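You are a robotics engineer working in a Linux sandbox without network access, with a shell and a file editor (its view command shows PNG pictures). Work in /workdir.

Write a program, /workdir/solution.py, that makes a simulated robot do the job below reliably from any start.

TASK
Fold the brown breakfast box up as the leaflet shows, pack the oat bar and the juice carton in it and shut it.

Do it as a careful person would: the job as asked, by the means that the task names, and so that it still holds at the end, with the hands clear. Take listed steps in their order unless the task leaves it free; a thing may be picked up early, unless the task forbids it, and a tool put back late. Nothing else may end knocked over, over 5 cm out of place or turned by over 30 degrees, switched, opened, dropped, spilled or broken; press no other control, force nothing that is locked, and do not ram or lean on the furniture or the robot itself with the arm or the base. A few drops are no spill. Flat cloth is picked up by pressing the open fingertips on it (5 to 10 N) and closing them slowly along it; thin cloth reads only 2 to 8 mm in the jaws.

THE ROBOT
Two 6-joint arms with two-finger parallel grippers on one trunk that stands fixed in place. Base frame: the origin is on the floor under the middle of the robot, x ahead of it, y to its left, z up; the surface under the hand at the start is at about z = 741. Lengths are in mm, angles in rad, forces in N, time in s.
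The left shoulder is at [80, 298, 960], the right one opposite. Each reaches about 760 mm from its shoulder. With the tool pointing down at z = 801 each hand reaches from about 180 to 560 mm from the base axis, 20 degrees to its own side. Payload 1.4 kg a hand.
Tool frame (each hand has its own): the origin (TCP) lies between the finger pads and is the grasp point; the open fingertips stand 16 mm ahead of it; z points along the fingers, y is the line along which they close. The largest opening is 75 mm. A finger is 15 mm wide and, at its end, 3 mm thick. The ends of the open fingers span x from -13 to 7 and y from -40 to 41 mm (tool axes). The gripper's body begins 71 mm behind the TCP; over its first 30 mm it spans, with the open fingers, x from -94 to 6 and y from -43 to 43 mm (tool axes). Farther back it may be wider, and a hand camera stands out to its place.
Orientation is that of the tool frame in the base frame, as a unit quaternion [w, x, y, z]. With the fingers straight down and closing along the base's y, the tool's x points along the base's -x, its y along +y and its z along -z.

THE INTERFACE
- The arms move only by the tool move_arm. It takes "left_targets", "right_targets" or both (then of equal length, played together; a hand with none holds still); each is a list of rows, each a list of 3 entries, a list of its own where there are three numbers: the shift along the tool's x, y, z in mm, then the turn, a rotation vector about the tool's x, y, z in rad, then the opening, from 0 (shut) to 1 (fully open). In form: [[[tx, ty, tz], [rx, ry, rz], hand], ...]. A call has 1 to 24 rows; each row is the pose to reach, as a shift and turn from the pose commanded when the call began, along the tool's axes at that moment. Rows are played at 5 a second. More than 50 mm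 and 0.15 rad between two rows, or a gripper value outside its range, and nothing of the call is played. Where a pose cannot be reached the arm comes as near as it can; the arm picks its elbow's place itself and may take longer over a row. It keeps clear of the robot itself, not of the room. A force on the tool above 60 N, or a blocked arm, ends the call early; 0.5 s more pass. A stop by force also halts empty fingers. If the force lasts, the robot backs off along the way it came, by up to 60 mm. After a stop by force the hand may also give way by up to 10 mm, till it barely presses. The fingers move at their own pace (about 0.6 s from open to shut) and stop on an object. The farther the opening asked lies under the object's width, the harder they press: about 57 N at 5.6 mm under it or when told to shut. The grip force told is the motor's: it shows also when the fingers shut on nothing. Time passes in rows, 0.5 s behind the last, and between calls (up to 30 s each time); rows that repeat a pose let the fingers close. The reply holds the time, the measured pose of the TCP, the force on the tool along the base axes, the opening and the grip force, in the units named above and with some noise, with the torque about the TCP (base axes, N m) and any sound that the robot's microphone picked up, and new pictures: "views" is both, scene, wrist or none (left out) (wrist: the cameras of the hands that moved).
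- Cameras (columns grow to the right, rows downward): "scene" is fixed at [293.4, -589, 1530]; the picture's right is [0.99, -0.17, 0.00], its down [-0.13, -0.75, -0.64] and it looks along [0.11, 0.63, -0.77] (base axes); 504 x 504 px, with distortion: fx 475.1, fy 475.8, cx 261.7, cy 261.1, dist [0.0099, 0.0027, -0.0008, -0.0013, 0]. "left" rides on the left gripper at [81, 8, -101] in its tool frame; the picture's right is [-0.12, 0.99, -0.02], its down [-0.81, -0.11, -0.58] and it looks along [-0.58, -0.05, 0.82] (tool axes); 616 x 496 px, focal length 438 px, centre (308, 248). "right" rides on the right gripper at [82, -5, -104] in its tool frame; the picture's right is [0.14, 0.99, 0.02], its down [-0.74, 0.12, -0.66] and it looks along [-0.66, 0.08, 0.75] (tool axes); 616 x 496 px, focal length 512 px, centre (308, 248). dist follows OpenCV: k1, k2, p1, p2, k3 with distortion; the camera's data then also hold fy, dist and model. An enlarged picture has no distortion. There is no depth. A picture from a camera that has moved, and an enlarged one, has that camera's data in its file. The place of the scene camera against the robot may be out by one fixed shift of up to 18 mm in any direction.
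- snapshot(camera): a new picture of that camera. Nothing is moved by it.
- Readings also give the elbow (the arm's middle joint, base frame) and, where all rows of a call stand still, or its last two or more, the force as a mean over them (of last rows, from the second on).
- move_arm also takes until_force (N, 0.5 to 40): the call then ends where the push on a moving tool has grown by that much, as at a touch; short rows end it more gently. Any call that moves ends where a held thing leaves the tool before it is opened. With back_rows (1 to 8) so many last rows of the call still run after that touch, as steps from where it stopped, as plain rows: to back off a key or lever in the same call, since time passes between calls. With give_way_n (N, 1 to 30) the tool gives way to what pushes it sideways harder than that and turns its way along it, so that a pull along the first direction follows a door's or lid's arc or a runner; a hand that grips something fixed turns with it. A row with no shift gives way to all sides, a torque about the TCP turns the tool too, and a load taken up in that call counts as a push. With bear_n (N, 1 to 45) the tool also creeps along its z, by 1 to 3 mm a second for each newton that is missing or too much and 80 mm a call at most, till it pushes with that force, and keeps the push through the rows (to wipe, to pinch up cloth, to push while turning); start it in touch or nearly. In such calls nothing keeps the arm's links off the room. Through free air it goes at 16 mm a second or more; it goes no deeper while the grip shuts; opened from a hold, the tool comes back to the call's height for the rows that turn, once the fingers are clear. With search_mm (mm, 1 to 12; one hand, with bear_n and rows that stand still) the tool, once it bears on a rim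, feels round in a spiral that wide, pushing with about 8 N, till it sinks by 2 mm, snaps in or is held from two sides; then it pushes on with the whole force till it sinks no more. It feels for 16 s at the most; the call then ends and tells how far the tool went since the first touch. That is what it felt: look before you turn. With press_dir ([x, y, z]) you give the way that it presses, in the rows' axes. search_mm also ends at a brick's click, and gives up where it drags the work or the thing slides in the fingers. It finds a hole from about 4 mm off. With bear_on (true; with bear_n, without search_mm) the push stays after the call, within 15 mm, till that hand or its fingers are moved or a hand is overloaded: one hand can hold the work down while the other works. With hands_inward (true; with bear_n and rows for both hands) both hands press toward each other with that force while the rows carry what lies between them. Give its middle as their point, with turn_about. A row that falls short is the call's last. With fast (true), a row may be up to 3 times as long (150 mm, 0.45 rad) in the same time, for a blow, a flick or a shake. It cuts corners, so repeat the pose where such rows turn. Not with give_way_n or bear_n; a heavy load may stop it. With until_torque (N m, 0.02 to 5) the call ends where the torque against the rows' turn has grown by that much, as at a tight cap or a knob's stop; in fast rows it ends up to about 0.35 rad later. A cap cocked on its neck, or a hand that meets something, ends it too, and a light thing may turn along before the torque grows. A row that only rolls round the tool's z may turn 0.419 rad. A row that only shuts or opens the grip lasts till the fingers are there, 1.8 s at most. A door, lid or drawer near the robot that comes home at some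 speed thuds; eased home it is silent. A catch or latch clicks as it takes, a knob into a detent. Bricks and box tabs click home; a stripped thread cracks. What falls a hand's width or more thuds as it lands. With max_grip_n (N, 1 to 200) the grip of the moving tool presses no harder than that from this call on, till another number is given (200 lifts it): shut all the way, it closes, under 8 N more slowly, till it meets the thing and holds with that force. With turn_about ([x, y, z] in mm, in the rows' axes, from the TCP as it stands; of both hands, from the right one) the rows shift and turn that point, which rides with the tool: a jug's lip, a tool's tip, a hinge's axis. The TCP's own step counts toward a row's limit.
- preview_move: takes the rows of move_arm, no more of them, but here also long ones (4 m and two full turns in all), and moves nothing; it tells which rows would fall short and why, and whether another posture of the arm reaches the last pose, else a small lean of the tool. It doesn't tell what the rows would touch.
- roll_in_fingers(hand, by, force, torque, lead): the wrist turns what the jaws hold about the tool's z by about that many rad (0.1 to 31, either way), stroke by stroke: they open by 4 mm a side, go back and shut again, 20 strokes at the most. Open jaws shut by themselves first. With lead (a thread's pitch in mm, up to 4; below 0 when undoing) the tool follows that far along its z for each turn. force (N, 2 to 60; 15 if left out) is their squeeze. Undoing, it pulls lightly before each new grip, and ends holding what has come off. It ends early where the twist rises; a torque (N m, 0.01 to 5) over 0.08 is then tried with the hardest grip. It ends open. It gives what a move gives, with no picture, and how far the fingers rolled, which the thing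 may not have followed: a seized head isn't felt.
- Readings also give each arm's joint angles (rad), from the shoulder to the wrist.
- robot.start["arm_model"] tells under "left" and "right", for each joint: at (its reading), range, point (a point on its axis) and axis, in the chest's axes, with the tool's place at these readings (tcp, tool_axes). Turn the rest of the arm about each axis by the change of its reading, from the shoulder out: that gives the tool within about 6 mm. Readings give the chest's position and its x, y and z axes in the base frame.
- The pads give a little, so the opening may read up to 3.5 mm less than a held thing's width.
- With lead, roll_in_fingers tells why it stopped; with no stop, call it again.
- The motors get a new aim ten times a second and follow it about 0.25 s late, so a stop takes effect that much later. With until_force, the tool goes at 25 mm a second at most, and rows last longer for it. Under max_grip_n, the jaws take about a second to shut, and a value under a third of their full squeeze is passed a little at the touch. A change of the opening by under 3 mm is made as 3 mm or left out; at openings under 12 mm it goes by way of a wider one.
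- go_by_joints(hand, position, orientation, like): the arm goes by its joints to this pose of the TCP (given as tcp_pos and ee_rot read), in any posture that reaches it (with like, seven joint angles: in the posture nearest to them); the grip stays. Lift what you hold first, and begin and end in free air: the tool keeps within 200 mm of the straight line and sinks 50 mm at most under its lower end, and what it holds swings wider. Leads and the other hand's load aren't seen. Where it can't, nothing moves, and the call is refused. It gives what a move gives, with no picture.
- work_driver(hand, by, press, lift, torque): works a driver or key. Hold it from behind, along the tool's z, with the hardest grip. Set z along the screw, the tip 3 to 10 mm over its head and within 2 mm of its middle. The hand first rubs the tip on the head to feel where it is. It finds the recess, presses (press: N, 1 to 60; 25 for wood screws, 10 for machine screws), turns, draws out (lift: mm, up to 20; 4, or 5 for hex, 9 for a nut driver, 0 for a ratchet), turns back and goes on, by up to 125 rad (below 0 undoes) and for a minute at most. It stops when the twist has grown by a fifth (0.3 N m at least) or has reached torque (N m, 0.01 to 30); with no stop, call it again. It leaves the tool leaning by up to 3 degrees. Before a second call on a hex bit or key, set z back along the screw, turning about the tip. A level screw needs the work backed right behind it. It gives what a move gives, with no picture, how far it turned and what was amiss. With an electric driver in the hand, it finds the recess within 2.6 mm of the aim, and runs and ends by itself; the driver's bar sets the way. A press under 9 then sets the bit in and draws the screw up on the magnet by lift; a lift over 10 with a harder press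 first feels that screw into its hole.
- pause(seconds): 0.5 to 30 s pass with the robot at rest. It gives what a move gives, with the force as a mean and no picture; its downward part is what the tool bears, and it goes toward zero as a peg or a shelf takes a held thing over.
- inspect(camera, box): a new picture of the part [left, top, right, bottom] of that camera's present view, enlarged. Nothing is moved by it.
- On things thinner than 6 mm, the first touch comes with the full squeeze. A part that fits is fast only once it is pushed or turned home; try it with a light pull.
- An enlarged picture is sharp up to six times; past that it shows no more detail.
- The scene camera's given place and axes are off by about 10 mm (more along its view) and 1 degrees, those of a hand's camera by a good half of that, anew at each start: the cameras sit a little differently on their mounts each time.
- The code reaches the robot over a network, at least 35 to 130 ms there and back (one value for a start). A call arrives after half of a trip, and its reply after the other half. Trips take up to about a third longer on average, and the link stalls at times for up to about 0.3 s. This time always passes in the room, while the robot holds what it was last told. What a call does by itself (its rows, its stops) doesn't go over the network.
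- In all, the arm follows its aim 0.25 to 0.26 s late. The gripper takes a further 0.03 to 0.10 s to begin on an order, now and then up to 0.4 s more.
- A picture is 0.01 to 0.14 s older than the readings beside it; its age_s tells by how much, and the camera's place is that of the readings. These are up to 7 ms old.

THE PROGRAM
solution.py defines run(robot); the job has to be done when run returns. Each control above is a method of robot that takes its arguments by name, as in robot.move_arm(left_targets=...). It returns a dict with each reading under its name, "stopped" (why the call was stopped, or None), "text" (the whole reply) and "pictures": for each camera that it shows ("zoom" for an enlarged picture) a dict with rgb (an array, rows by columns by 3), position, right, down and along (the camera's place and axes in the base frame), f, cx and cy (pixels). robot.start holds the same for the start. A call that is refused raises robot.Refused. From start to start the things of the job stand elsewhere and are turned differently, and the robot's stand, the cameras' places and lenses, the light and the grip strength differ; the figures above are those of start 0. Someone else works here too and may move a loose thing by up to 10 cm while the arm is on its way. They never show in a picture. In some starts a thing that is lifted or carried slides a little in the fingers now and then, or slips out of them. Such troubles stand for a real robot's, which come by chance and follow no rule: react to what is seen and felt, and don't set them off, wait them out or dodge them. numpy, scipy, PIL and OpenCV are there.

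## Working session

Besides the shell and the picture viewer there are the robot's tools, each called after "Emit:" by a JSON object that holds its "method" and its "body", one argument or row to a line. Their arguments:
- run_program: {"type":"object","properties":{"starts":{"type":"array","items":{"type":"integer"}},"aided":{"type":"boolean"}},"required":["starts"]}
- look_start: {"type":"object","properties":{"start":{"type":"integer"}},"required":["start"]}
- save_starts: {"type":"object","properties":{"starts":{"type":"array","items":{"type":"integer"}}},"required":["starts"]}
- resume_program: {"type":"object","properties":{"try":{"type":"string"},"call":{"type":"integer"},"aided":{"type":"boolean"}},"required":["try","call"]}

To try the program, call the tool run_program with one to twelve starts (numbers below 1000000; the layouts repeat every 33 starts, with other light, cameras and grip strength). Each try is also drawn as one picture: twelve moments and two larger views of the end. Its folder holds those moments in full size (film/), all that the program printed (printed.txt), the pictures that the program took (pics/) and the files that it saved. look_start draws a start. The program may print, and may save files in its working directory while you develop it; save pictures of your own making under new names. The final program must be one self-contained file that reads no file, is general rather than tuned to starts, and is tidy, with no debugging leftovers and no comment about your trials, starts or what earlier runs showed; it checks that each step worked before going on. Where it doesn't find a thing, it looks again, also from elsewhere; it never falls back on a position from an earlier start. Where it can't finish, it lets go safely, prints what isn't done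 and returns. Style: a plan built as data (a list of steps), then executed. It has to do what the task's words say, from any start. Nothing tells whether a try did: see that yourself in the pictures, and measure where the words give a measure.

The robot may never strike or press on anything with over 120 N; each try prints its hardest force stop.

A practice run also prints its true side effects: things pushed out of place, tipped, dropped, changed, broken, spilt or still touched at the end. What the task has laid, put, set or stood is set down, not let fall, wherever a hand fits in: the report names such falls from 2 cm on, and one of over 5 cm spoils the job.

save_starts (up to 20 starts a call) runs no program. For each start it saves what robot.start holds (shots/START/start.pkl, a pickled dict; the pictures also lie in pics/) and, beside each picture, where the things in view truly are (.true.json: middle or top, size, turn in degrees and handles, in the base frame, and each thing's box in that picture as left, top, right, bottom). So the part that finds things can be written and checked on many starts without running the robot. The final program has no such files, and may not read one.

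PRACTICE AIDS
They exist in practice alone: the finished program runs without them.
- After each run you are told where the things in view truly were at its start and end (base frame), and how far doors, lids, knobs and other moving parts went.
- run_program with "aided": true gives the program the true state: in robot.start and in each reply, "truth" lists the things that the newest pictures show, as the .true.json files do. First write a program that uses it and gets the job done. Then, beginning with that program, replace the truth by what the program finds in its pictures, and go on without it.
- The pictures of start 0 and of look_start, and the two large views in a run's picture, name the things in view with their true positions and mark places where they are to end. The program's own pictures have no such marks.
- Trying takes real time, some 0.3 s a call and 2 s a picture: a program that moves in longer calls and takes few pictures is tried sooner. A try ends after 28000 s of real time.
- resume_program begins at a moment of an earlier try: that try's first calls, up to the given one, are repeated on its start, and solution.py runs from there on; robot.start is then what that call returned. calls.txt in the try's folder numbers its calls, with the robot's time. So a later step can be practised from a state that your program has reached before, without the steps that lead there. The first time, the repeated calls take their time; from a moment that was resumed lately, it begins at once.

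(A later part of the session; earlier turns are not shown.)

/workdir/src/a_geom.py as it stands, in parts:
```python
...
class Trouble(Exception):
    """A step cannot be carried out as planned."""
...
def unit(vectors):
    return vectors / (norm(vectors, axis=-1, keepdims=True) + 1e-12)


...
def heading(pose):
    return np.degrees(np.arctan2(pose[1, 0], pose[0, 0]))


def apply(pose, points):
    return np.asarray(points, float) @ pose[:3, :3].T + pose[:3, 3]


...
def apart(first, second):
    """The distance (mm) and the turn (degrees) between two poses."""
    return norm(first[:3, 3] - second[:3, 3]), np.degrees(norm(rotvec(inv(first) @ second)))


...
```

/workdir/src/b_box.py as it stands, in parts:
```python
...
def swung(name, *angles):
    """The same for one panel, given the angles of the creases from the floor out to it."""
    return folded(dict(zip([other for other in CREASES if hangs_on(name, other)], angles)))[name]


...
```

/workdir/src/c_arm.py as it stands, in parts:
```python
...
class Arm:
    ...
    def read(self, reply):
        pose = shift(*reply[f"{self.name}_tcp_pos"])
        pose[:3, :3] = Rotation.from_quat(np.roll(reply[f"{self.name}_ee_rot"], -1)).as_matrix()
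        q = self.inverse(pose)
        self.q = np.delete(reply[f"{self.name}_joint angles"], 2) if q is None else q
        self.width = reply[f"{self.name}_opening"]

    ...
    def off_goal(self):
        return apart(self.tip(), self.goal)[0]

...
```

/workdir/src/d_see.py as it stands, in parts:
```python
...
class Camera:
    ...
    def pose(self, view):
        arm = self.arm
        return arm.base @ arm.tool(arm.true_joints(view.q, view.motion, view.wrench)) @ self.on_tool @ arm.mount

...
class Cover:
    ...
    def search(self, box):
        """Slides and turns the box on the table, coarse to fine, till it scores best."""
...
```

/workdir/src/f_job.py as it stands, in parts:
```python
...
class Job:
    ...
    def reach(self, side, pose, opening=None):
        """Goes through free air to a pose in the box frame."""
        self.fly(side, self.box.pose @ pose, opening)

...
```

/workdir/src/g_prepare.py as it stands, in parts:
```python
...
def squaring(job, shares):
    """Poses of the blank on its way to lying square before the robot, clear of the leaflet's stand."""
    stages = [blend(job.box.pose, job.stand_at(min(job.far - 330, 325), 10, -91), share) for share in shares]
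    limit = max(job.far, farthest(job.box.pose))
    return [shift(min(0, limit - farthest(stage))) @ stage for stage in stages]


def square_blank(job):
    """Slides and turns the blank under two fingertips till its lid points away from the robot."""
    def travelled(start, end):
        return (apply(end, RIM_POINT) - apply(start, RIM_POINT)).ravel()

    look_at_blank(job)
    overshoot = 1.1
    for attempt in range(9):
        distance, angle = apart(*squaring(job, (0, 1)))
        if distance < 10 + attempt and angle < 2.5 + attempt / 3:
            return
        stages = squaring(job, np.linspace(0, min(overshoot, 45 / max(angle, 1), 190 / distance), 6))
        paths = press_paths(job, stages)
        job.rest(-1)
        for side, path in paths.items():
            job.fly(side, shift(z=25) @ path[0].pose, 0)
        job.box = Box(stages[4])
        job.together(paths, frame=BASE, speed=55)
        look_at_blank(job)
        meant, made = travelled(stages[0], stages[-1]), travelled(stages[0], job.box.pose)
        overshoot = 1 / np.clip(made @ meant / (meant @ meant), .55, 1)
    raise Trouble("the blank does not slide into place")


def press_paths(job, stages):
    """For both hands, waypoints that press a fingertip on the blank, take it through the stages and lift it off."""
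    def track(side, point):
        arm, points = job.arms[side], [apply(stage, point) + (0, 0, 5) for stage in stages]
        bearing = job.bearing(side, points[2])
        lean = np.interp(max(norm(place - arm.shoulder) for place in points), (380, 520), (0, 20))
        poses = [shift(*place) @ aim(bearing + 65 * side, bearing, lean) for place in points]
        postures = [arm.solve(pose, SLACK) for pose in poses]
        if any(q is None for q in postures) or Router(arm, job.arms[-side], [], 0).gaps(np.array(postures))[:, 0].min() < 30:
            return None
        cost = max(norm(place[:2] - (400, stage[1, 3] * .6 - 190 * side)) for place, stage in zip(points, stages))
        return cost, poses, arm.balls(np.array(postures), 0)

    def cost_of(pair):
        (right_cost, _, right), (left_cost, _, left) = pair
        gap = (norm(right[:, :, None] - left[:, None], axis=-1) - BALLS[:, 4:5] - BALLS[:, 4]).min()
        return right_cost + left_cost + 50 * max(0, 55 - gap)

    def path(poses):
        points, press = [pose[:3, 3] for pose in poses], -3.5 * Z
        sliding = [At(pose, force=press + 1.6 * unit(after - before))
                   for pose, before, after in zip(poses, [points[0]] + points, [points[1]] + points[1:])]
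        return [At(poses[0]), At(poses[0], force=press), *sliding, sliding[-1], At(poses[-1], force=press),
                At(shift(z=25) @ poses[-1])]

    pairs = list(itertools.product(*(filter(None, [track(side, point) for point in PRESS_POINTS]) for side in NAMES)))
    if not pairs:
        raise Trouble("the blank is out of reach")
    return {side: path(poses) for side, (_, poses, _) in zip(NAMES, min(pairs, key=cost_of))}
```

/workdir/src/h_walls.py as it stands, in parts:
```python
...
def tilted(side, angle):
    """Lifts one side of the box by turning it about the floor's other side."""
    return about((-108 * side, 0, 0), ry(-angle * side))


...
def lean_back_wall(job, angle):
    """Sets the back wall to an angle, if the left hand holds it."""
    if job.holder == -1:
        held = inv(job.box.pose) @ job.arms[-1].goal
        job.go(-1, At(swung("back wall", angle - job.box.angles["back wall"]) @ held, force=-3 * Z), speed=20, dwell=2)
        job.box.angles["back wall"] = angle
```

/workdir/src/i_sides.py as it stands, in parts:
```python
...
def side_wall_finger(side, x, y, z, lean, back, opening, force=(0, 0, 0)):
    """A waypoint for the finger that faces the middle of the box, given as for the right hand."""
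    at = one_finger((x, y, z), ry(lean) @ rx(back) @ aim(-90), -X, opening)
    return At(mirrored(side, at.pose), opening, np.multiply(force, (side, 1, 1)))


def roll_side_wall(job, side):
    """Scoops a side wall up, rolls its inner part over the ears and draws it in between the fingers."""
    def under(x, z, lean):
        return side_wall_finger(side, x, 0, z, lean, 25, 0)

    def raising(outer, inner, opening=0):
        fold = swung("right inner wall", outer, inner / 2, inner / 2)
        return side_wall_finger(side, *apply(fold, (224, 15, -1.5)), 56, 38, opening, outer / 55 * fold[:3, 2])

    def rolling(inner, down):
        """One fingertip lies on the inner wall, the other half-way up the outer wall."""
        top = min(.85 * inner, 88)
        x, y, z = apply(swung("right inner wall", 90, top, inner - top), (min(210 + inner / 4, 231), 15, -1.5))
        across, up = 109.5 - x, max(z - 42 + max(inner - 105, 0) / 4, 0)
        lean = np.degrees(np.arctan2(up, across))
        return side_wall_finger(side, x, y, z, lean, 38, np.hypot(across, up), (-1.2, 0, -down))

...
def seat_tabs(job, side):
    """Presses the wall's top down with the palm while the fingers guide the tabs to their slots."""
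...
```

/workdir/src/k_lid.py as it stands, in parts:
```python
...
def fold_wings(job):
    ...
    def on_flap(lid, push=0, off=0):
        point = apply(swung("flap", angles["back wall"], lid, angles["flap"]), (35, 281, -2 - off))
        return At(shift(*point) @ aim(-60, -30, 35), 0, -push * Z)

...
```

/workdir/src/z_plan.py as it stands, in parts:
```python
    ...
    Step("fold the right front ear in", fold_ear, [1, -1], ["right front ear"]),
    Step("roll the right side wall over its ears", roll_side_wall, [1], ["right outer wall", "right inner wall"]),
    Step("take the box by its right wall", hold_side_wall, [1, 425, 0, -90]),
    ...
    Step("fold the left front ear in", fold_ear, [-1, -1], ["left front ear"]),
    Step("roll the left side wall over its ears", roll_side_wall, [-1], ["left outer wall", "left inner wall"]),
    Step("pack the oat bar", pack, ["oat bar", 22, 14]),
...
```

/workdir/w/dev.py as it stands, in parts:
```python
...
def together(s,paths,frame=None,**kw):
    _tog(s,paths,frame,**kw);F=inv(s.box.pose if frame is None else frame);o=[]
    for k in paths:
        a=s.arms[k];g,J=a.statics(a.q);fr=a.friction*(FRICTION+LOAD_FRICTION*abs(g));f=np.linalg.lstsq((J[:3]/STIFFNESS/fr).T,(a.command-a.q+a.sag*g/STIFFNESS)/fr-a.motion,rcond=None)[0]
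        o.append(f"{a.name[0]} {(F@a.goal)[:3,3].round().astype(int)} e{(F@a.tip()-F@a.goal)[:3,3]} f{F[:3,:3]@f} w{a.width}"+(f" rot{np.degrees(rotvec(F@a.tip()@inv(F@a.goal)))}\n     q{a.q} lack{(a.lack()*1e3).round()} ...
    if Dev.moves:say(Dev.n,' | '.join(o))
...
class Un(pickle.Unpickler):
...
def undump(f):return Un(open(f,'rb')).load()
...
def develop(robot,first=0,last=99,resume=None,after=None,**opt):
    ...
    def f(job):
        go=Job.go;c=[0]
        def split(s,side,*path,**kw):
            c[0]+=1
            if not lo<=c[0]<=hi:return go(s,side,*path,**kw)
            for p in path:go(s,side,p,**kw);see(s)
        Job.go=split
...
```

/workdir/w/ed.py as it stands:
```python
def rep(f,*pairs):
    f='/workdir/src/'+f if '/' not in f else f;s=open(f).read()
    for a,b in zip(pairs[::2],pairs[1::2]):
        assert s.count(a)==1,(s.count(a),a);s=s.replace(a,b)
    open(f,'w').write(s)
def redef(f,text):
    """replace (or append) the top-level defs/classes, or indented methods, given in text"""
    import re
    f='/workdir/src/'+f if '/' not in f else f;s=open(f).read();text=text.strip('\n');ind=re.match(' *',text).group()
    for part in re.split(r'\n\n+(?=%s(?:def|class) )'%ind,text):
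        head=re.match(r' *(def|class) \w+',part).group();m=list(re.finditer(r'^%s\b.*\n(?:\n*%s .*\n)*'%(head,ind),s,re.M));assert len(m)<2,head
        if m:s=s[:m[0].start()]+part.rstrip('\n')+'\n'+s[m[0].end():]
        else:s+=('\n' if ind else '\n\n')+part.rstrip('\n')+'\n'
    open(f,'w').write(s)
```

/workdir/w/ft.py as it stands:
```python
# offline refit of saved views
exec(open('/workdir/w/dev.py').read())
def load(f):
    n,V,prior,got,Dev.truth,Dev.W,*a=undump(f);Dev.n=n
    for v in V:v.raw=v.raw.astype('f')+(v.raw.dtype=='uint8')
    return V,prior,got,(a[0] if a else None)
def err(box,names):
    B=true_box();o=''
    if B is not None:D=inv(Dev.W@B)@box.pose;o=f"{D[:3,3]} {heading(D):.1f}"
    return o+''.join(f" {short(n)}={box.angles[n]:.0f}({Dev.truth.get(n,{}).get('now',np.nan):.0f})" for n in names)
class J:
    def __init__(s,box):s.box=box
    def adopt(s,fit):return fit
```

Emit:
{"method": "resume_program", "body": {
  "try": "101_start0",
  "call": 238,
  "aided": true
}}

```text
start 0: the program ran to its end; ended at 593 s after 5 calls; force stops 0; side effects: togo back is still touched; togo left back ear is still touched; togo right side is still touched; togo right inner is still touched; picture: runs/103_start0/film.png
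truly, at the start (base frame, mm): brown breakfast box middle [417.0, 68.0, 742.0], turned -146.0 degrees; oat bar middle [366.0, -306.0, 750.0], turned 132.0 degrees; brown breakfast box inside top [420.0, 65.0, 744.0], turned -146.0 degrees; juice carton middle [366.0, 344.0, 756.0], turned 84.0 degrees; brown breakfast box right back ear middle [361.0, -90.0, 742.0], turned to 0.0 degrees (shut 90.0, open 0.0); brown breakfast box right outer wall middle [299.0, -11.0, 742.0], turned to 0.0 degrees (shut 90.0, open 0.0); brown breakfast box right wall top middle [267.0, -32.0, 742.0], turned to 0.0 degrees (shut 90.0, open 0.0); brown breakfast box right inner wall middle [236.0, -53.0, 742.0], turned to 0.0 degrees (shut 90.0, open 0.0); brown breakfast box front wall middle [361.0, 152.0, 742.0], turned to 0.0 degrees (shut 90.0, open 0.0); brown breakfast box left front ear middle [474.0, 226.0, 742.0], turned to -0.0 degrees (shut 90.0, open 0.0); brown breakfast box right lid wing middle [427.0, -168.0, 742.0], turned to 0.0 degrees (shut 90.0, open 0.0); brown breakfast box back wall middle [474.0, -16.0, 742.0], turned to -0.0 degrees (shut 90.0, open 0.0); brown breakfast box right front ear middle [250.0, 76.0, 742.0], turned to -0.0 degrees (shut 90.0, open 0.0); brown breakfast box left outer wall middle [536.0, 148.0, 742.0], turned to 0.0 degrees (shut 90.0, open 0.0); brown breakfast box lid middle [529.0, -99.0, 742.0], turned to 0.0 degrees (shut 90.0, open 0.0); brown breakfast box left wall top middle [568.0, 169.0, 742.0], turned to 0.0 degrees (shut 90.0, open 0.0)
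truly, at the end (base frame, mm): brown breakfast box middle [485.0, -12.0, 742.0], turned -84.0 degrees; oat bar middle [582.0, -343.0, 750.0], turned 175.0 degrees; brown breakfast box inside top [489.0, -12.0, 744.0], turned -84.0 degrees; juice carton middle [587.0, 328.0, 756.0], turned 93.0 degrees; brown breakfast box right inner wall middle [491.0, -80.0, 825.0], turned to 13.3 degrees (shut 90.0, open 0.0); brown breakfast box right wall top middle [495.0, -115.0, 813.0], turned to 57.7 degrees (shut 90.0, open 0.0); brown breakfast box left back ear middle [541.0, 129.0, 775.0], turned to -1.2 degrees (shut 90.0, open 0.0); brown breakfast box right outer wall middle [495.0, -119.0, 777.0], turned to 91.3 degrees (shut 90.0, open 0.0); brown breakfast box left lid wing middle [549.0, 118.0, 877.0], turned to 0.0 degrees (shut 90.0, open 0.0); brown breakfast box right front ear middle [453.0, -117.0, 780.0], turned to 97.0 degrees (shut 90.0, open 0.0); brown breakfast box right lid wing middle [573.0, -127.0, 877.0], turned to 0.0 degrees (shut 90.0, open 0.0); brown breakfast box left outer wall middle [471.0, 130.0, 743.0], turned to 0.6 degrees (shut 90.0, open 0.0); brown breakfast box back wall middle [554.0, -6.0, 777.0], turned to 85.8 degrees (shut 90.0, open 0.0); brown breakfast box lid middle [561.0, -5.0, 876.0], turned to -0.1 degrees (shut 90.0, open 0.0); brown breakfast box left wall top middle [467.0, 168.0, 743.0], turned to 1.2 degrees (shut 90.0, open 0.0); brown breakfast box front wall middle [413.0, -19.0, 776.0], turned to 81.3 degrees (shut 90.0, open 0.0)
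truly, parts that move: brown breakfast box right back ear turns from 90 (shut) to 0 (open) degrees: 0 at the start, 0 to 108.3 on the way, 108.3 at the end; brown breakfast box right outer wall turns from 90 (shut) to 0 (open) degrees: 0 at the start, -0.1 to 91.3 on the way, 91.3 at the end; brown breakfast box right wall top turns from 90 (shut) to 0 (open) degrees: 0 at the start, 0 to 57.7 on the way, 57.7 at the end; brown breakfast box right inner wall turns from 90 (shut) to 0 (open) degrees: 0 at the start, 0 to 13.9 on the way, 13.3 at the end; brown breakfast box front wall turns from 90 (shut) to 0 (open) degrees: 0 at the start, 0 to 81.4 on the way, 81.3 at the end; brown breakfast box left front ear turns from 90 (shut) to 0 (open) degrees: -0 at the start, -9.5 to -0 on the way, -9.5 at the end; brown breakfast box right lid wing turns from 90 (shut) to 0 (open) degrees: 0 at the start, 0 to 0 on the way, 0 at the end; brown breakfast box back wall turns from 90 (shut) to 0 (open) degrees: -0 at the start, -0 to 86.6 on the way, 85.8 at the end
done 4s
```

```bash
cd /workdir && w/lg | grep -vE '^ [os] ' | cut -c1-130; RUN=101_start5 w/lg '== .*3 square' '== .*4 lay' | cut -c1-150
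```

```text
103_start0
== 232: end
 bw=85.8 rbe=108.3 rfe=97.0 riw=13.4 row=91.3 rwt=57.7 box at [-3.6 10.8 -2.5] 2.6
== 237: end2
done 4s
101_start5
== 117: 3 square the blank
 # 121 0.91/456 moved [0.4 -0.7 0. ] 0.1 ERR [-0.2 -1. 0. ] 0.1
125 r [402 -62 782] e[-4. 5.7 -0.4] f[0.8 -1.1 1.5] w0.0 | l [295 221 782] e[1.5 -2. -0.2] f[-0.1 0.4 0.9] w0.0
 # 129 0.94/449 moved [-32.3 -6.7 0. ] -19.1 ERR [0.2 0.8 0. ] 0.1
134 r [411 -59 782] e[-6.2 2.9 -0.9] f[1.2 -0.7 1.2] w0.0 | l [232 185 782] e[0.4 -1.7 0.2] f[0.1 0.4 0.1] w0.0
 # 138 0.95/402 moved [-49. 4.6 0. ] -28.5 ERR [0.4 0.7 0. ] 0.1
143 r [409 -59 782] e[-2.1 6.7 -0. ] f[0.4 -1.2 1.8] w0.0 | l [242 192 782] e[0.4 -2.9 -0.1] f[0. 0.6 0.8] w0.0
 # 147 0.96/423 moved [-42.8 0.9 0. ] -24.3 ERR [-0.2 0.5 0. ] -0.0
151 r [407 -61 782] e[-4.7 4.6 -0.3] f[0.9 -0.9 1.2] w0.0 | l [250 197 782] e[0.1 -2.2 -0.3] f[0. 0.5 0.9] w0.0
 # 155 0.96/419 moved [-37.1 -1.6 0. ] -21.0 ERR [0.2 0.6 0. ] 0.1
159 r [406 -61 782] e[-4.4 4.3 -1.1] f[0.5 -1. 2. ] w0.0 | l [257 202 782] e[0.9 -2.8 0.7] f[0.1 0.6 -0.3] w0.0
 # 163 0.96/413 moved [-32.4 -3.5 0. ] -18.4 ERR [-0. 0.8 0. ] -0.1
167 r [405 -61 782] e[-5. 4.3 -0.8] f[0.9 -0.9 1.5] w0.0 | l [262 205 782] e[0.8 -3.3 0.2] f[0.1 0.7 -0.2] w0.0
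 # 171 0.96/402 moved [-28.7 -5.1 0. ] -16.3 ERR [0.2 0.6 0. ] -0.1
175 r [404 -61 782] e[-6.2 4. -0.4] f[0.8 -1. 1.8] w0.0 | l [267 208 782] e[0.4 -2.7 -0. ] f[0.1 0.6 -0.1] w0.0
 # 179 0.96/410 moved [-25.1 -6.5 0. ] -14.5 ERR [0.2 0.7 0. ] -0.1
183 r [404 -61 782] e[-3.3 3.4 0.4] f[0.7 -0.6 1.1] w0.0 | l [271 210 782] e[1.2 -2.9 0.3] f[-0.1 0.6 -0.1] w0.0
 # 187 0.96/407 moved [-22.1 -7.7 0. ] -12.9 ERR [0.1 0.5 0. ] 0.2
191 r [403 -61 782] e[-1. 6.2 0.4] f[0.5 -1. 0.8] w0.0 | l [274 212 782] e[1.2 -2.5 0.1] f[-0. 0.5 -0. ] w0.0
 # 195 0.97/400 moved [-18.9 -9. 0. ] -11.3 ERR [0.1 0.4 0. ] 0.1
RETRY 195 the blank does not slide into place ['square_blank:214']
196 r [135 42 179] e[-0.7 -0.3 0.8] f[0.2 0. -0.4] w75.1
197 r [311 -119 991] e[2.4 2.5 -0.2] f[-0.4 -0.4 0.4] w75.1
198 l [-135 -17 168] e[0.3 0.1 0.1] f[-0.1 -0. -0.2] w74.5
199 l [293 158 979] e[2. -1.5 -0.4] f[-0.3 0.3 0.5] w74.5
 # 209 0.91/911 moved [-0.1 -0.8 0.6] -0.1 ERR [0. -0.4 0.6] 0.0
 # 213 0.97/426 moved [-0.3 -0. -0.6] -0.0 ERR [-0.3 -0.5 0. ] 0.0
217 r [401 -62 782] e[-2.3 5.2 0.9] f[0.3 -1. 1.8] w0.0 | l [303 224 782] e[1.2 -2.4 0.4] f[-0. 0.5 -0.2] w0.0
 # 221 0.97/416 moved [-9.4 -10.1 0. ] -6.2 ERR [0.6 0.4 0. ] 0.1
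225 r [403 -60 782] e[-2.4 4.4 0.7] f[0.4 -0.8 1.5] w0.0 | l [279 215 782] e[-0.2 -3.4 0.1] f[0.3 0.8 -0.5] w0.0
 # 229 0.96/395 moved [-15.5 -9.2 0. ] -9.7 ERR [-0.1 0.8 0. ] 0.1
233 r [403 -61 782] e[-3.3 5.2 0.3] f[0.7 -0.9 0.8] w0.0 | l [282 216 782] e[0.7 -2.3 0.7] f[0. 0.5 -0.1] w0.0
 # 237 0.97/396 moved [-13.7 -10.4 0. ] -8.8 ERR [0.5 0.2 0. ] 0.2
241 r [403 -60 782] e[-1.4 4.9 1. ] f[0.5 -0.8 0.6] w0.0 | l [284 217 782] e[-1.1 -1.9 0.1] f[0.2 0.5 0.1] w0.0
 # 245 0.96/396 moved [-12.2 -10.8 0. ] -8.0 ERR [0.1 0.3 0. ] 0.1
249 r [403 -61 782] e[-0.5 4.7 0.9] f[0.2 -0.8 1.2] w0.0 | l [286 218 782] e[1.6 -3.4 0.7] f[-0. 0.7 -0.2] w0.0
 # 253 0.97/396 moved [-11. -11.3 0. ] -7.3 ERR [0.4 0. 0. ] 0.1
257 r [403 -60 782] e[-0.8 4.5 0.8] f[0.1 -0.8 1.4] w0.0 | l [288 219 782] e[-0.4 -2.2 0.3] f[0.1 0.5 0.5] w0.0
 # 261 0.96/391 moved [-10. -11.4 0. ] -6.9 ERR [0.3 0.5 0. ] 0.1
265 r [402 -60 782] e[-2.3 4. 1.3] f[0.5 -0.7 0.8] w0.0 | l [289 219 782] e[0.6 -2.7 0.5] f[0.1 0.6 -0.4] w0.0
 # 269 0.98/393 moved [-9.4 -11.9 0. ] -6.5 ERR [0.1 0.2 0. ] -0.1
== 269: 4 lay the oat bar ready
```

View /workdir/w/m.png

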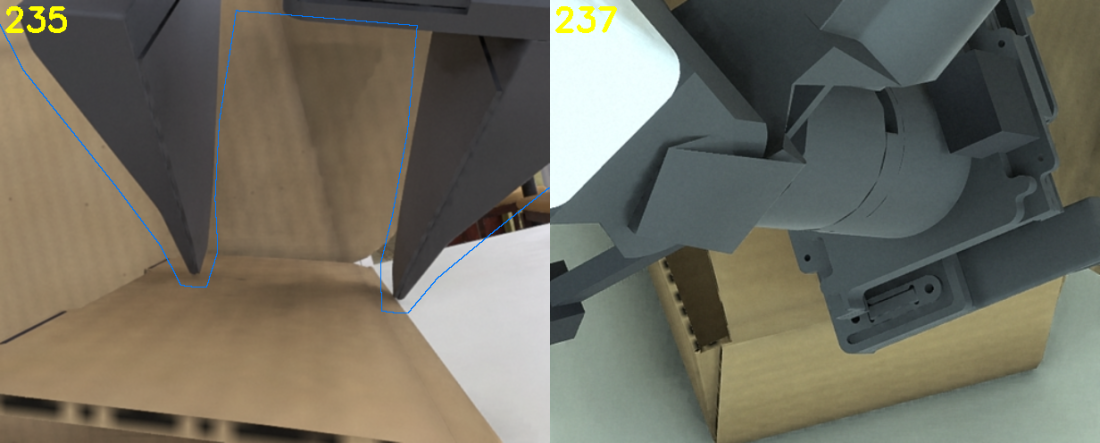

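```bash
cd /workdir && cat > w/t2.py <<'E'
exec(open('/workdir/w/ft.py').read())
for run in sys.argv[1:]:
    L=open(f'/workdir/runs/{run}/log.txt').read();a,b=[int(m[1]) if (m:=re.search(r'== (\d+): %s'%k,L)) else 999 for k in('3 ','(4 |end)')]
    job=undump(f'/workdir/runs/{run}/state_{a}.pkl');F=[f for f in sorted(glob.glob(f'/workdir/runs/{run}/fit*')) if a<int(f[-7:-4])<=b][:5]
    P=[load(f)[2].pose for f in F];ov=1.1
    for p,q in zip(P,P[1:]):
        job.box=Box(p);d,an=apart(*squaring(job,(0,1)));st=squaring(job,np.linspace(0,min(ov,45/max(an,1),190/d),6));pa=press_paths(job,st);o=''
        for s in NAMES:
            l=apply(inv(p),pa[s][0].pose[:3,3]);o+=f" | {l[:2].round()} meant {(apply(st[-1],l)-apply(p,l))[:2].round()} made {(apply(q,l)-apply(p,l))[:2].round()}"
        print(run[4:],p[:2,3].round(),round(heading(p)),o)
        m,k=[(apply(x,RIM_POINT)-apply(p,RIM_POINT)).ravel() for x in(st[-1],q)];ov=1/np.clip(k@m/(m@m),.55,1)
E
python w/t2.py 101_start{5,0,2,8,9,10}
```

```text
Traceback (most recent call last):
  File "/workdir/w/t2.py", line 7, in <module>
    job.box=Box(p);d,an=apart(*squaring(job,(0,1)));st=squaring(job,np.linspace(0,min(ov,45/max(an,1),190/d),6));pa=press_paths(job,st);o=''
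    ^^^^^^^
AttributeError: 'tuple' object has no attribute 'box' and no __dict__ for setting new attributes
```

```bash
cd /workdir && sed -i "s/state_{a}.pkl');/state_{a}.pkl')[0];/" w/t2.py; python w/t2.py 101_start{5,0,2,8,9,10} | sed -E 's/\. / /g; s/\.\]/]/g; s/ +/ /g'; w/ov 101_5:121-147
```

```text
start5 [293 53] -115 | [ 70 100] meant [49 -8] made [ 5 -2] | [-215 0] meant [-90 -26] made [-7 -1]
start5 [294 48] -113 | [ 70 100] meant [53 -3] made [ 5 -2] | [-215 0] meant [-146 -61] made [-14 -1]
start5 [292 42] -110 | [ 70 100] meant [46 -2] made [ 4 -0] | [-215 0] meant [-122 -52] made [-10 -1]
start5 [291 38] -107 | [ 70 100] meant [40 -3] made [ 3 -1] | [-215 0] meant [-104 -46] made [-8 -2]
start0 [415 74] -146 | [120 210] meant [91 31] made [85 37] | [-140 0] meant [-164 5] made [-159 16]
start0 [340 33] -103 | [215 -0] meant [ 29 -29] made [ 31 -25] | [-215 -0] meant [-61 -19] made [-63 -15]
start2 [420 88] -68 | [215 -0] meant [-195 -101] made [-125 -97] | [-215 -0] meant [-13 -71] made [-12 -69]
start2 [351 5] -84 | [215 -0] meant [-70 5] made [-40 3] | [-215 -0] meant [0 7] made [2 5]
start8 [367 199] -148 | [120 210] meant [ 99 -72] made [ 94 -70] | [-140 0] meant [-156 -86] made [-154 -80]
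start8 [297 58] -105 | [ 70 100] meant [ 28 -27] made [ 28 -30] | [-215 0] meant [-46 -42] made [-45 -45]
start9 [449 135] -131 | [215 -0] meant [ 15 -188] made [ 4 -171] | [-140 -0] meant [-231 -101] made [-214 -84]
start10 [388 -86] -32 | [140 0] meant [-156 10] made [-50 -17] | [-120 210] meant [99 -4] made [51 1]
start10 [366 -70] -50 | [215 0] meant [-201 37] made [-121 1] | [-70 100] meant [30 31] made [17 20]
start10 [333 -24] -76 | [215 0] meant [-109 56] made [-65 33] | [-215 0] meant [79 60] made [46 45]
```

View /workdir/w/m.png

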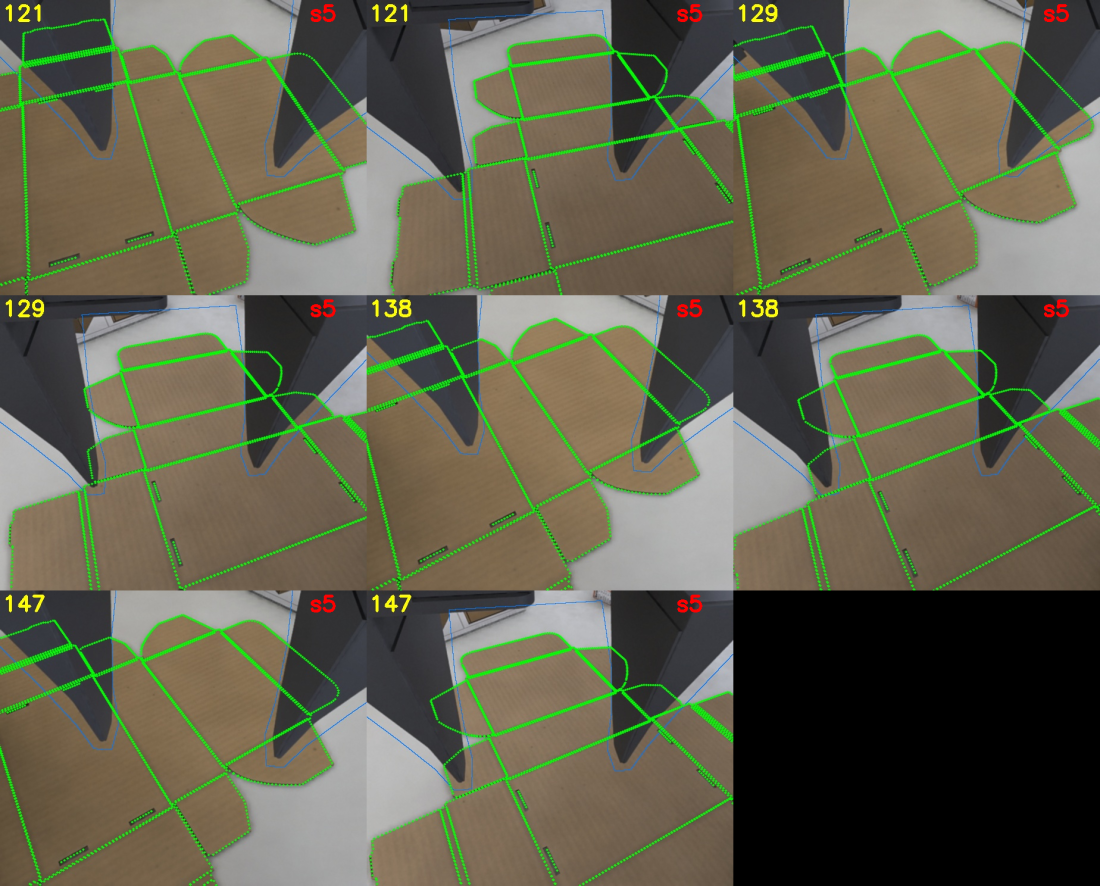

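```bash
cd /workdir && python - <<'E'
exec(open('w/ed.py').read())
rep('g_prepare.py','def press_paths(job, stages):','def press_paths(job, stages, push):','paths = press_paths(job, stages)','paths = press_paths(job, stages, push)',
'''    overshoot = 1.1
''','''    overshoot, push = 1.1, 6
''','-3.5 * Z','-push * Z','press + 1.6 * unit(after - before)','press + .45 * push * unit(after - before)',
'''        overshoot = 1 / np.clip(made @ meant / (meant @ meant), .55, 1)
''','''        followed = made @ meant / (meant @ meant)
        if followed < .7 and push < 14:
            push += 4
        else:
            overshoot = 1 / np.clip(followed, .5, 1)
''')
redef('i_sides.py','''
def rolling(side, inner, down=0, clear=0):
    """A waypoint with one fingertip on the inner wall, and the other by the middle of the upright outer wall."""
    top = min(.85 * inner, 88)
    x, y, z = apply(swung("right inner wall", 90, top, inner - top), (min(210 + inner / 4, 231), 15, -1.5))
    across = 109.5 + np.interp(inner, (70, 90, 120), (11, 8, 0)) - x
    up = max(z - 42 + max(inner - 105, 0) / 4, 0)
    lean = np.degrees(np.arctan2(up, across))
    return side_wall_finger(side, x + clear, y, z, lean, 38, np.hypot(across, up), (-min(down / 2, 1.2), 0, -down))


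def raise_side_wall(job, side):
    """Scoops a side wall off the table and stands it up. Leaves the open fingers astride its top."""
    def under(x, z, lean):
        return side_wall_finger(side, x, 0, z, lean, 25, 0)

    def raising(outer, inner, opening=0):
        fold = swung("right inner wall", outer, inner / 2, inner / 2)
        return side_wall_finger(side, *apply(fold, (224, 15, -1.5)), 56, 38, opening, outer / 55 * fold[:3, 2])

    angles, outer, top = job.box.angles, f"{NAMES[side]} outer wall", f"{NAMES[side]} wall top"
    held = inv(job.box.pose) @ job.arms[-side].goal
    holding_down = At(tilted(side, -1) @ held, force=-6 * Z)
    if angles[outer] > 30:
        job.reach(side, rolling(side, 50, clear=125).pose, FULL)
        job.together({-side: [holding_down], side: [rolling(side, 50, clear=20)]}, speed=50)
    else:
        job.reach(side, under(275, 60, 45).pose, 0)
        job.together({-side: [tilted(side, 7) @ held], side: [At(), under(268, 10, 52)]})
        job.go(side, under(232, 10, 52), speed=60)
        job.together({-side: [holding_down], side: [under(225, 30, 55)]}, speed=60)
        job.go(side, *map(raising, (20, 40, 60, 78, 90), (35, 30, 20, 12, 15)), speed=80)
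        if job.arms[side].off_goal() > 18:
            job.go(side, raising(60, 0).pose, raising(25, 0).pose, speed=80)
            raise Trouble("the side wall does not come up")
        job.go(side, *[raising(90, 15 + .3 * opening, opening) for opening in (0, 9, 18, 27, 36, 44, 52, 60, 68)], speed=60)
    angles.update({outer: 50, top: max(angles[top], 15)})


def roll_side_wall(job, side):
    """Rolls the inner part of a side wall over the ears and draws it in between the fingers."""
    arm = job.arms[side]
    raise_side_wall(job, side)
    for clear in (0, 7, 14):  # the outer fingertip may catch on the wall's top
        job.go(side, *[rolling(side, inner, inner / 30, clear) for inner in (50, 50, 70, 90)],
               rolling(side, 105, 3.5), speed=45, dwell=1)
        if arm.off_goal() < 14:
            break
    job.go(side, *[rolling(side, *stage) for stage in ((120, 3.5), (135, 3), (147, 2.4))], speed=40, dwell=1)
    if arm.off_goal() > 20:
        raise Trouble("the inner wall does not roll in")
    for squeezed in (97, 99, 100, 100):  # the tabs scrape over the floor for the last centimetre
        job.go(side, *[side_wall_finger(side, x, 15, z, 0, 38, 110 - x, (0, 0, -2))
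                       for x, z in ((78, 26), (82, 18), (82, 17), (88, 17), (92, 17), (squeezed, 17))], speed=25, dwell=3)
        if arm.width < 14.5:
            break
    else:
        raise Trouble("the inner wall does not come home")
    name = NAMES[side]
    job.box.angles.update({f"{name} {part}": 90 for part in ("outer wall", "wall top", "inner wall", "front ear", "back ear")})
    job.box.angles["front wall"] = 88.5
    lean_back_wall(job, 88)
    seat_tabs(job, side)
''')
# put the new helpers before roll_side_wall
s=open('src/i_sides.py').read();i=s.index('\n\ndef rolling');new=s[i:];s=s[:i];j=s.index('\n\ndef roll_side_wall');open('src/i_sides.py','w').write(s[:j]+new+s[j:])
rep('z_plan.py','["right outer wall", "right inner wall"]','["right outer wall", "right wall top"]','["left outer wall", "left inner wall"]','["left outer wall", "left wall top"]')
E
grep -n '^def' src/i_sides.py; cat > solution.py <<'E'
exec(open('/workdir/w/dev.py').read())
TRIES=1
def run(robot):develop(robot,first=3,last=4,resume=('101_start5',117))
E
```

```text
11:def fold_ear(job, side, end):
36:def side_wall_finger(side, x, y, z, lean, back, opening, force=(0, 0, 0)):
42:def rolling(side, inner, down=0, clear=0):
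52:def raise_side_wall(job, side):
80:def roll_side_wall(job, side):
106:def seat_tabs(job, side):
124:def hold_side_wall(job, side, x, y, angle):
```

Emit:
{"method": "resume_program", "body": {
  "try": "101_start5",
  "call": 117,
  "aided": true
}}

```text
start 5: the program ran to its end; ended at 516 s after 83 calls; force stops 0; side effects: none; picture: runs/104_start5/film.png
truly, at the start (base frame, mm): brown breakfast box middle [298.0, 51.0, 751.0], turned -116.0 degrees; oat bar middle [338.0, 349.0, 758.0], turned 143.0 degrees; brown breakfast box inside top [302.0, 49.0, 752.0], turned -116.0 degrees; juice carton middle [374.0, -335.0, 764.0], turned 155.0 degrees; brown breakfast box left outer wall middle [360.0, 179.0, 751.0], turned to 0.0 degrees (shut 90.0, open 0.0); brown breakfast box right back ear middle [329.0, -114.0, 751.0], turned to 0.0 degrees (shut 90.0, open 0.0); brown breakfast box left wall top middle [377.0, 213.0, 751.0], turned to 0.0 degrees (shut 90.0, open 0.0); brown breakfast box left inner wall middle [393.0, 247.0, 751.0], turned to 0.0 degrees (shut 90.0, open 0.0); brown breakfast box right outer wall middle [236.0, -78.0, 751.0], turned to 0.0 degrees (shut 90.0, open 0.0); brown breakfast box right wall top middle [219.0, -112.0, 751.0], turned to 0.0 degrees (shut 90.0, open 0.0); brown breakfast box left front ear middle [267.0, 216.0, 751.0], turned to -0.0 degrees (shut 90.0, open 0.0); brown breakfast box left back ear middle [447.0, 129.0, 751.0], turned to 0.0 degrees (shut 90.0, open 0.0); brown breakfast box right inner wall middle [203.0, -146.0, 751.0], turned to 0.0 degrees (shut 90.0, open 0.0); brown breakfast box right lid wing middle [426.0, -148.0, 751.0], turned to 0.0 degrees (shut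 90.0, open 0.0); brown breakfast box back wall middle [389.0, 7.0, 751.0], turned to -0.0 degrees (shut 90.0, open 0.0); brown breakfast box front wall middle [207.0, 94.0, 751.0], turned to 0.0 degrees (shut 90.0, open 0.0)
truly, at the end (base frame, mm): brown breakfast box middle [296.0, 26.0, 751.0], turned -101.0 degrees; oat bar middle [591.0, 331.0, 758.0], turned -177.0 degrees; brown breakfast box inside top [299.0, 25.0, 752.0], turned -101.0 degrees; juice carton middle [586.0, -339.0, 764.0], turned -93.0 degrees; brown breakfast box left outer wall middle [323.0, 167.0, 751.0], turned to -0.0 degrees (shut 90.0, open 0.0); brown breakfast box left wall top middle [330.0, 204.0, 751.0], turned to 0.2 degrees (shut 90.0, open 0.0); brown breakfast box left front ear middle [223.0, 178.0, 751.0], turned to 0.0 degrees (shut 90.0, open 0.0); brown breakfast box right outer wall middle [268.0, -114.0, 751.0], turned to 0.0 degrees (shut 90.0, open 0.0); brown breakfast box right back ear middle [368.0, -125.0, 751.0], turned to 0.2 degrees (shut 90.0, open 0.0); brown breakfast box right wall top middle [261.0, -151.0, 751.0], turned to 0.0 degrees (shut 90.0, open 0.0); brown breakfast box left inner wall middle [337.0, 240.0, 751.0], turned to 0.1 degrees (shut 90.0, open 0.0); brown breakfast box right inner wall middle [254.0, -188.0, 751.0], turned to 0.0 degrees (shut 90.0, open 0.0); brown breakfast box left back ear middle [419.0, 140.0, 751.0], turned to 0.0 degrees (shut 90.0, open 0.0); brown breakfast box front wall middle [197.0, 45.0, 751.0], turned to 0.0 degrees (shut 90.0, open 0.0); brown breakfast box right front ear middle [172.0, -87.0, 751.0], turned to 0.0 degrees (shut 90.0, open 0.0); brown breakfast box back wall middle [395.0, 7.0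, 751.0], turned to -0.0 degrees (shut 90.0, open 0.0)
truly, parts that move: brown breakfast box left outer wall turns from 90 (shut) to 0 (open) degrees: 0 at the start, 0 to 0 on the way, -0 at the end; brown breakfast box right back ear turns from 90 (shut) to 0 (open) degrees: 0 at the start, 0 to 0.2 on the way, 0.2 at the end; brown breakfast box left wall top turns from 90 (shut) to 0 (open) degrees: 0 at the start, 0 to 0.3 on the way, 0.2 at the end; brown breakfast box left inner wall turns from 90 (shut) to 0 (open) degrees: 0 at the start, 0 to 0.1 on the way, 0.1 at the end; brown breakfast box right outer wall turns from 90 (shut) to 0 (open) degrees: 0 at the start, 0 to 0 on the way, 0 at the end; brown breakfast box right wall top turns from 90 (shut) to 0 (open) degrees: 0 at the start, 0 to 0 on the way, 0 at the end; brown breakfast box left front ear turns from 90 (shut) to 0 (open) degrees: -0 at the start, -0 to -0 on the way, 0 at the end; brown breakfast box left back ear turns from 90 (shut) to 0 (open) degrees: 0 at the start, 0 to 0 on the way, 0 at the end
Could not square the blank (attempt 1): the blank does not slide into place.
TROUBLE 200 could not square the blank ['carry_out:45']
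```

```bash
cd /workdir && w/lg | cut -c1-130
```

```text
104_start5
== 117: 3 square the blank
 # 121 0.91/453 moved [0.3 -0.8 0. ] 0.1 ERR [-0.2 -1.1 0. ] 0.1
125 r [402 -62 782] e[-7. 2.7 -1.2] f[1.4 -0.6 0.8] w0.0 | l [295 221 782] e[1.7 -2.6 -0.1] f[-0.1 0.5 0.4] w0.0
 # 129 0.95/453 moved [-33.2 -7.3 0. ] -19.5 ERR [0. 0.3 0. ] 0.2
133 r [402 -62 782] e[-6.6 1.9 0.1] f[1.6 -0.4 0.2] w0.0 | l [296 221 782] e[1.9 -3.5 0. ] f[-0.1 0.7 0.4] w0.0
 # 137 0.94/448 moved [-31.3 -7.5 0. ] -18.3 ERR [-0.1 0.4 0. ] 0.1
142 r [402 -62 782] e[-7.3 1.5 0.2] f[1.5 -0.4 0.8] w0.0 | l [297 221 782] e[-0.1 -3.6 0.1] f[0.3 0.9 0.2] w0.0
 # 146 0.94/444 moved [-30. -7.4 0. ] -17.6 ERR [-0.1 0.7 0. ] -0.1
151 r [534 -69 782] e[-5.5 -11.3 3.6] f[2.6 1.8 -4.3] w0.0 | l [250 108 782] e[0.3 -1.6 0.9] f[-0.1 0.3 1.3] w0.0
 # 155 0.97/402 moved [-55.4 10. 0. ] -30.9 ERR [-0.2 -0. 0. ] -0.1
160 r [412 -62 782] e[-7. 1.4 0.6] f[1.7 -0.3 0.2] w0.0 | l [230 179 782] e[1.2 -2.5 -0.9] f[-0. 0.4 1.2] w0.0
 # 164 0.96/400 moved [-51. 8. 0.] -27.4 ERR [0.5 0.5 0. ] 0.0
169 r [410 -62 782] e[-8.7 1.7 -0.8] f[1.8 -0.5 0.5] w0.0 | l [238 187 782] e[1.5 -2.9 -0.3] f[0. 0.5 0.4] w0.0
 # 173 0.97/396 moved [-44. 4.1 0. ] -23.4 ERR [0.2 0.2 0. ] -0.1
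178 r [408 -62 782] e[-7.3 2.1 -0.3] f[1.5 -0.5 0.5] w0.0 | l [247 194 782] e[0.3 -2.6 -0.1] f[0.1 0.5 0.4] w0.0
 # 182 0.97/399 moved [-38.5 2. 0. ] -20.2 ERR [-0.3 1. 0. ] -0.0
187 r [406 -62 782] e[-7.4 0.5 0.1] f[1.2 -0.3 1.1] w0.0 | l [254 198 782] e[-0.3 -1.6 -0.2] f[0.2 0.4 0.5] w0.0
 # 191 0.96/390 moved [-34.4 0.1 0. ] -18.0 ERR [-0. 1. 0.] 0.1
196 r [406 -62 782] e[-4.6 4.7 0.6] f[1.1 -0.8 0.7] w0.0 | l [259 201 782] e[-0. -3. -0.3] f[0.1 0.7 1.6] w0.0
 # 200 0.97/390 moved [-30.8 -2. 0. ] -16.1 ERR [-0.4 0.5 0. ] 0.0
RETRY 200 the blank does not slide into place ['square_blank:218']
TROUBLE 200 could not square the blank ['carry_out:45']
```

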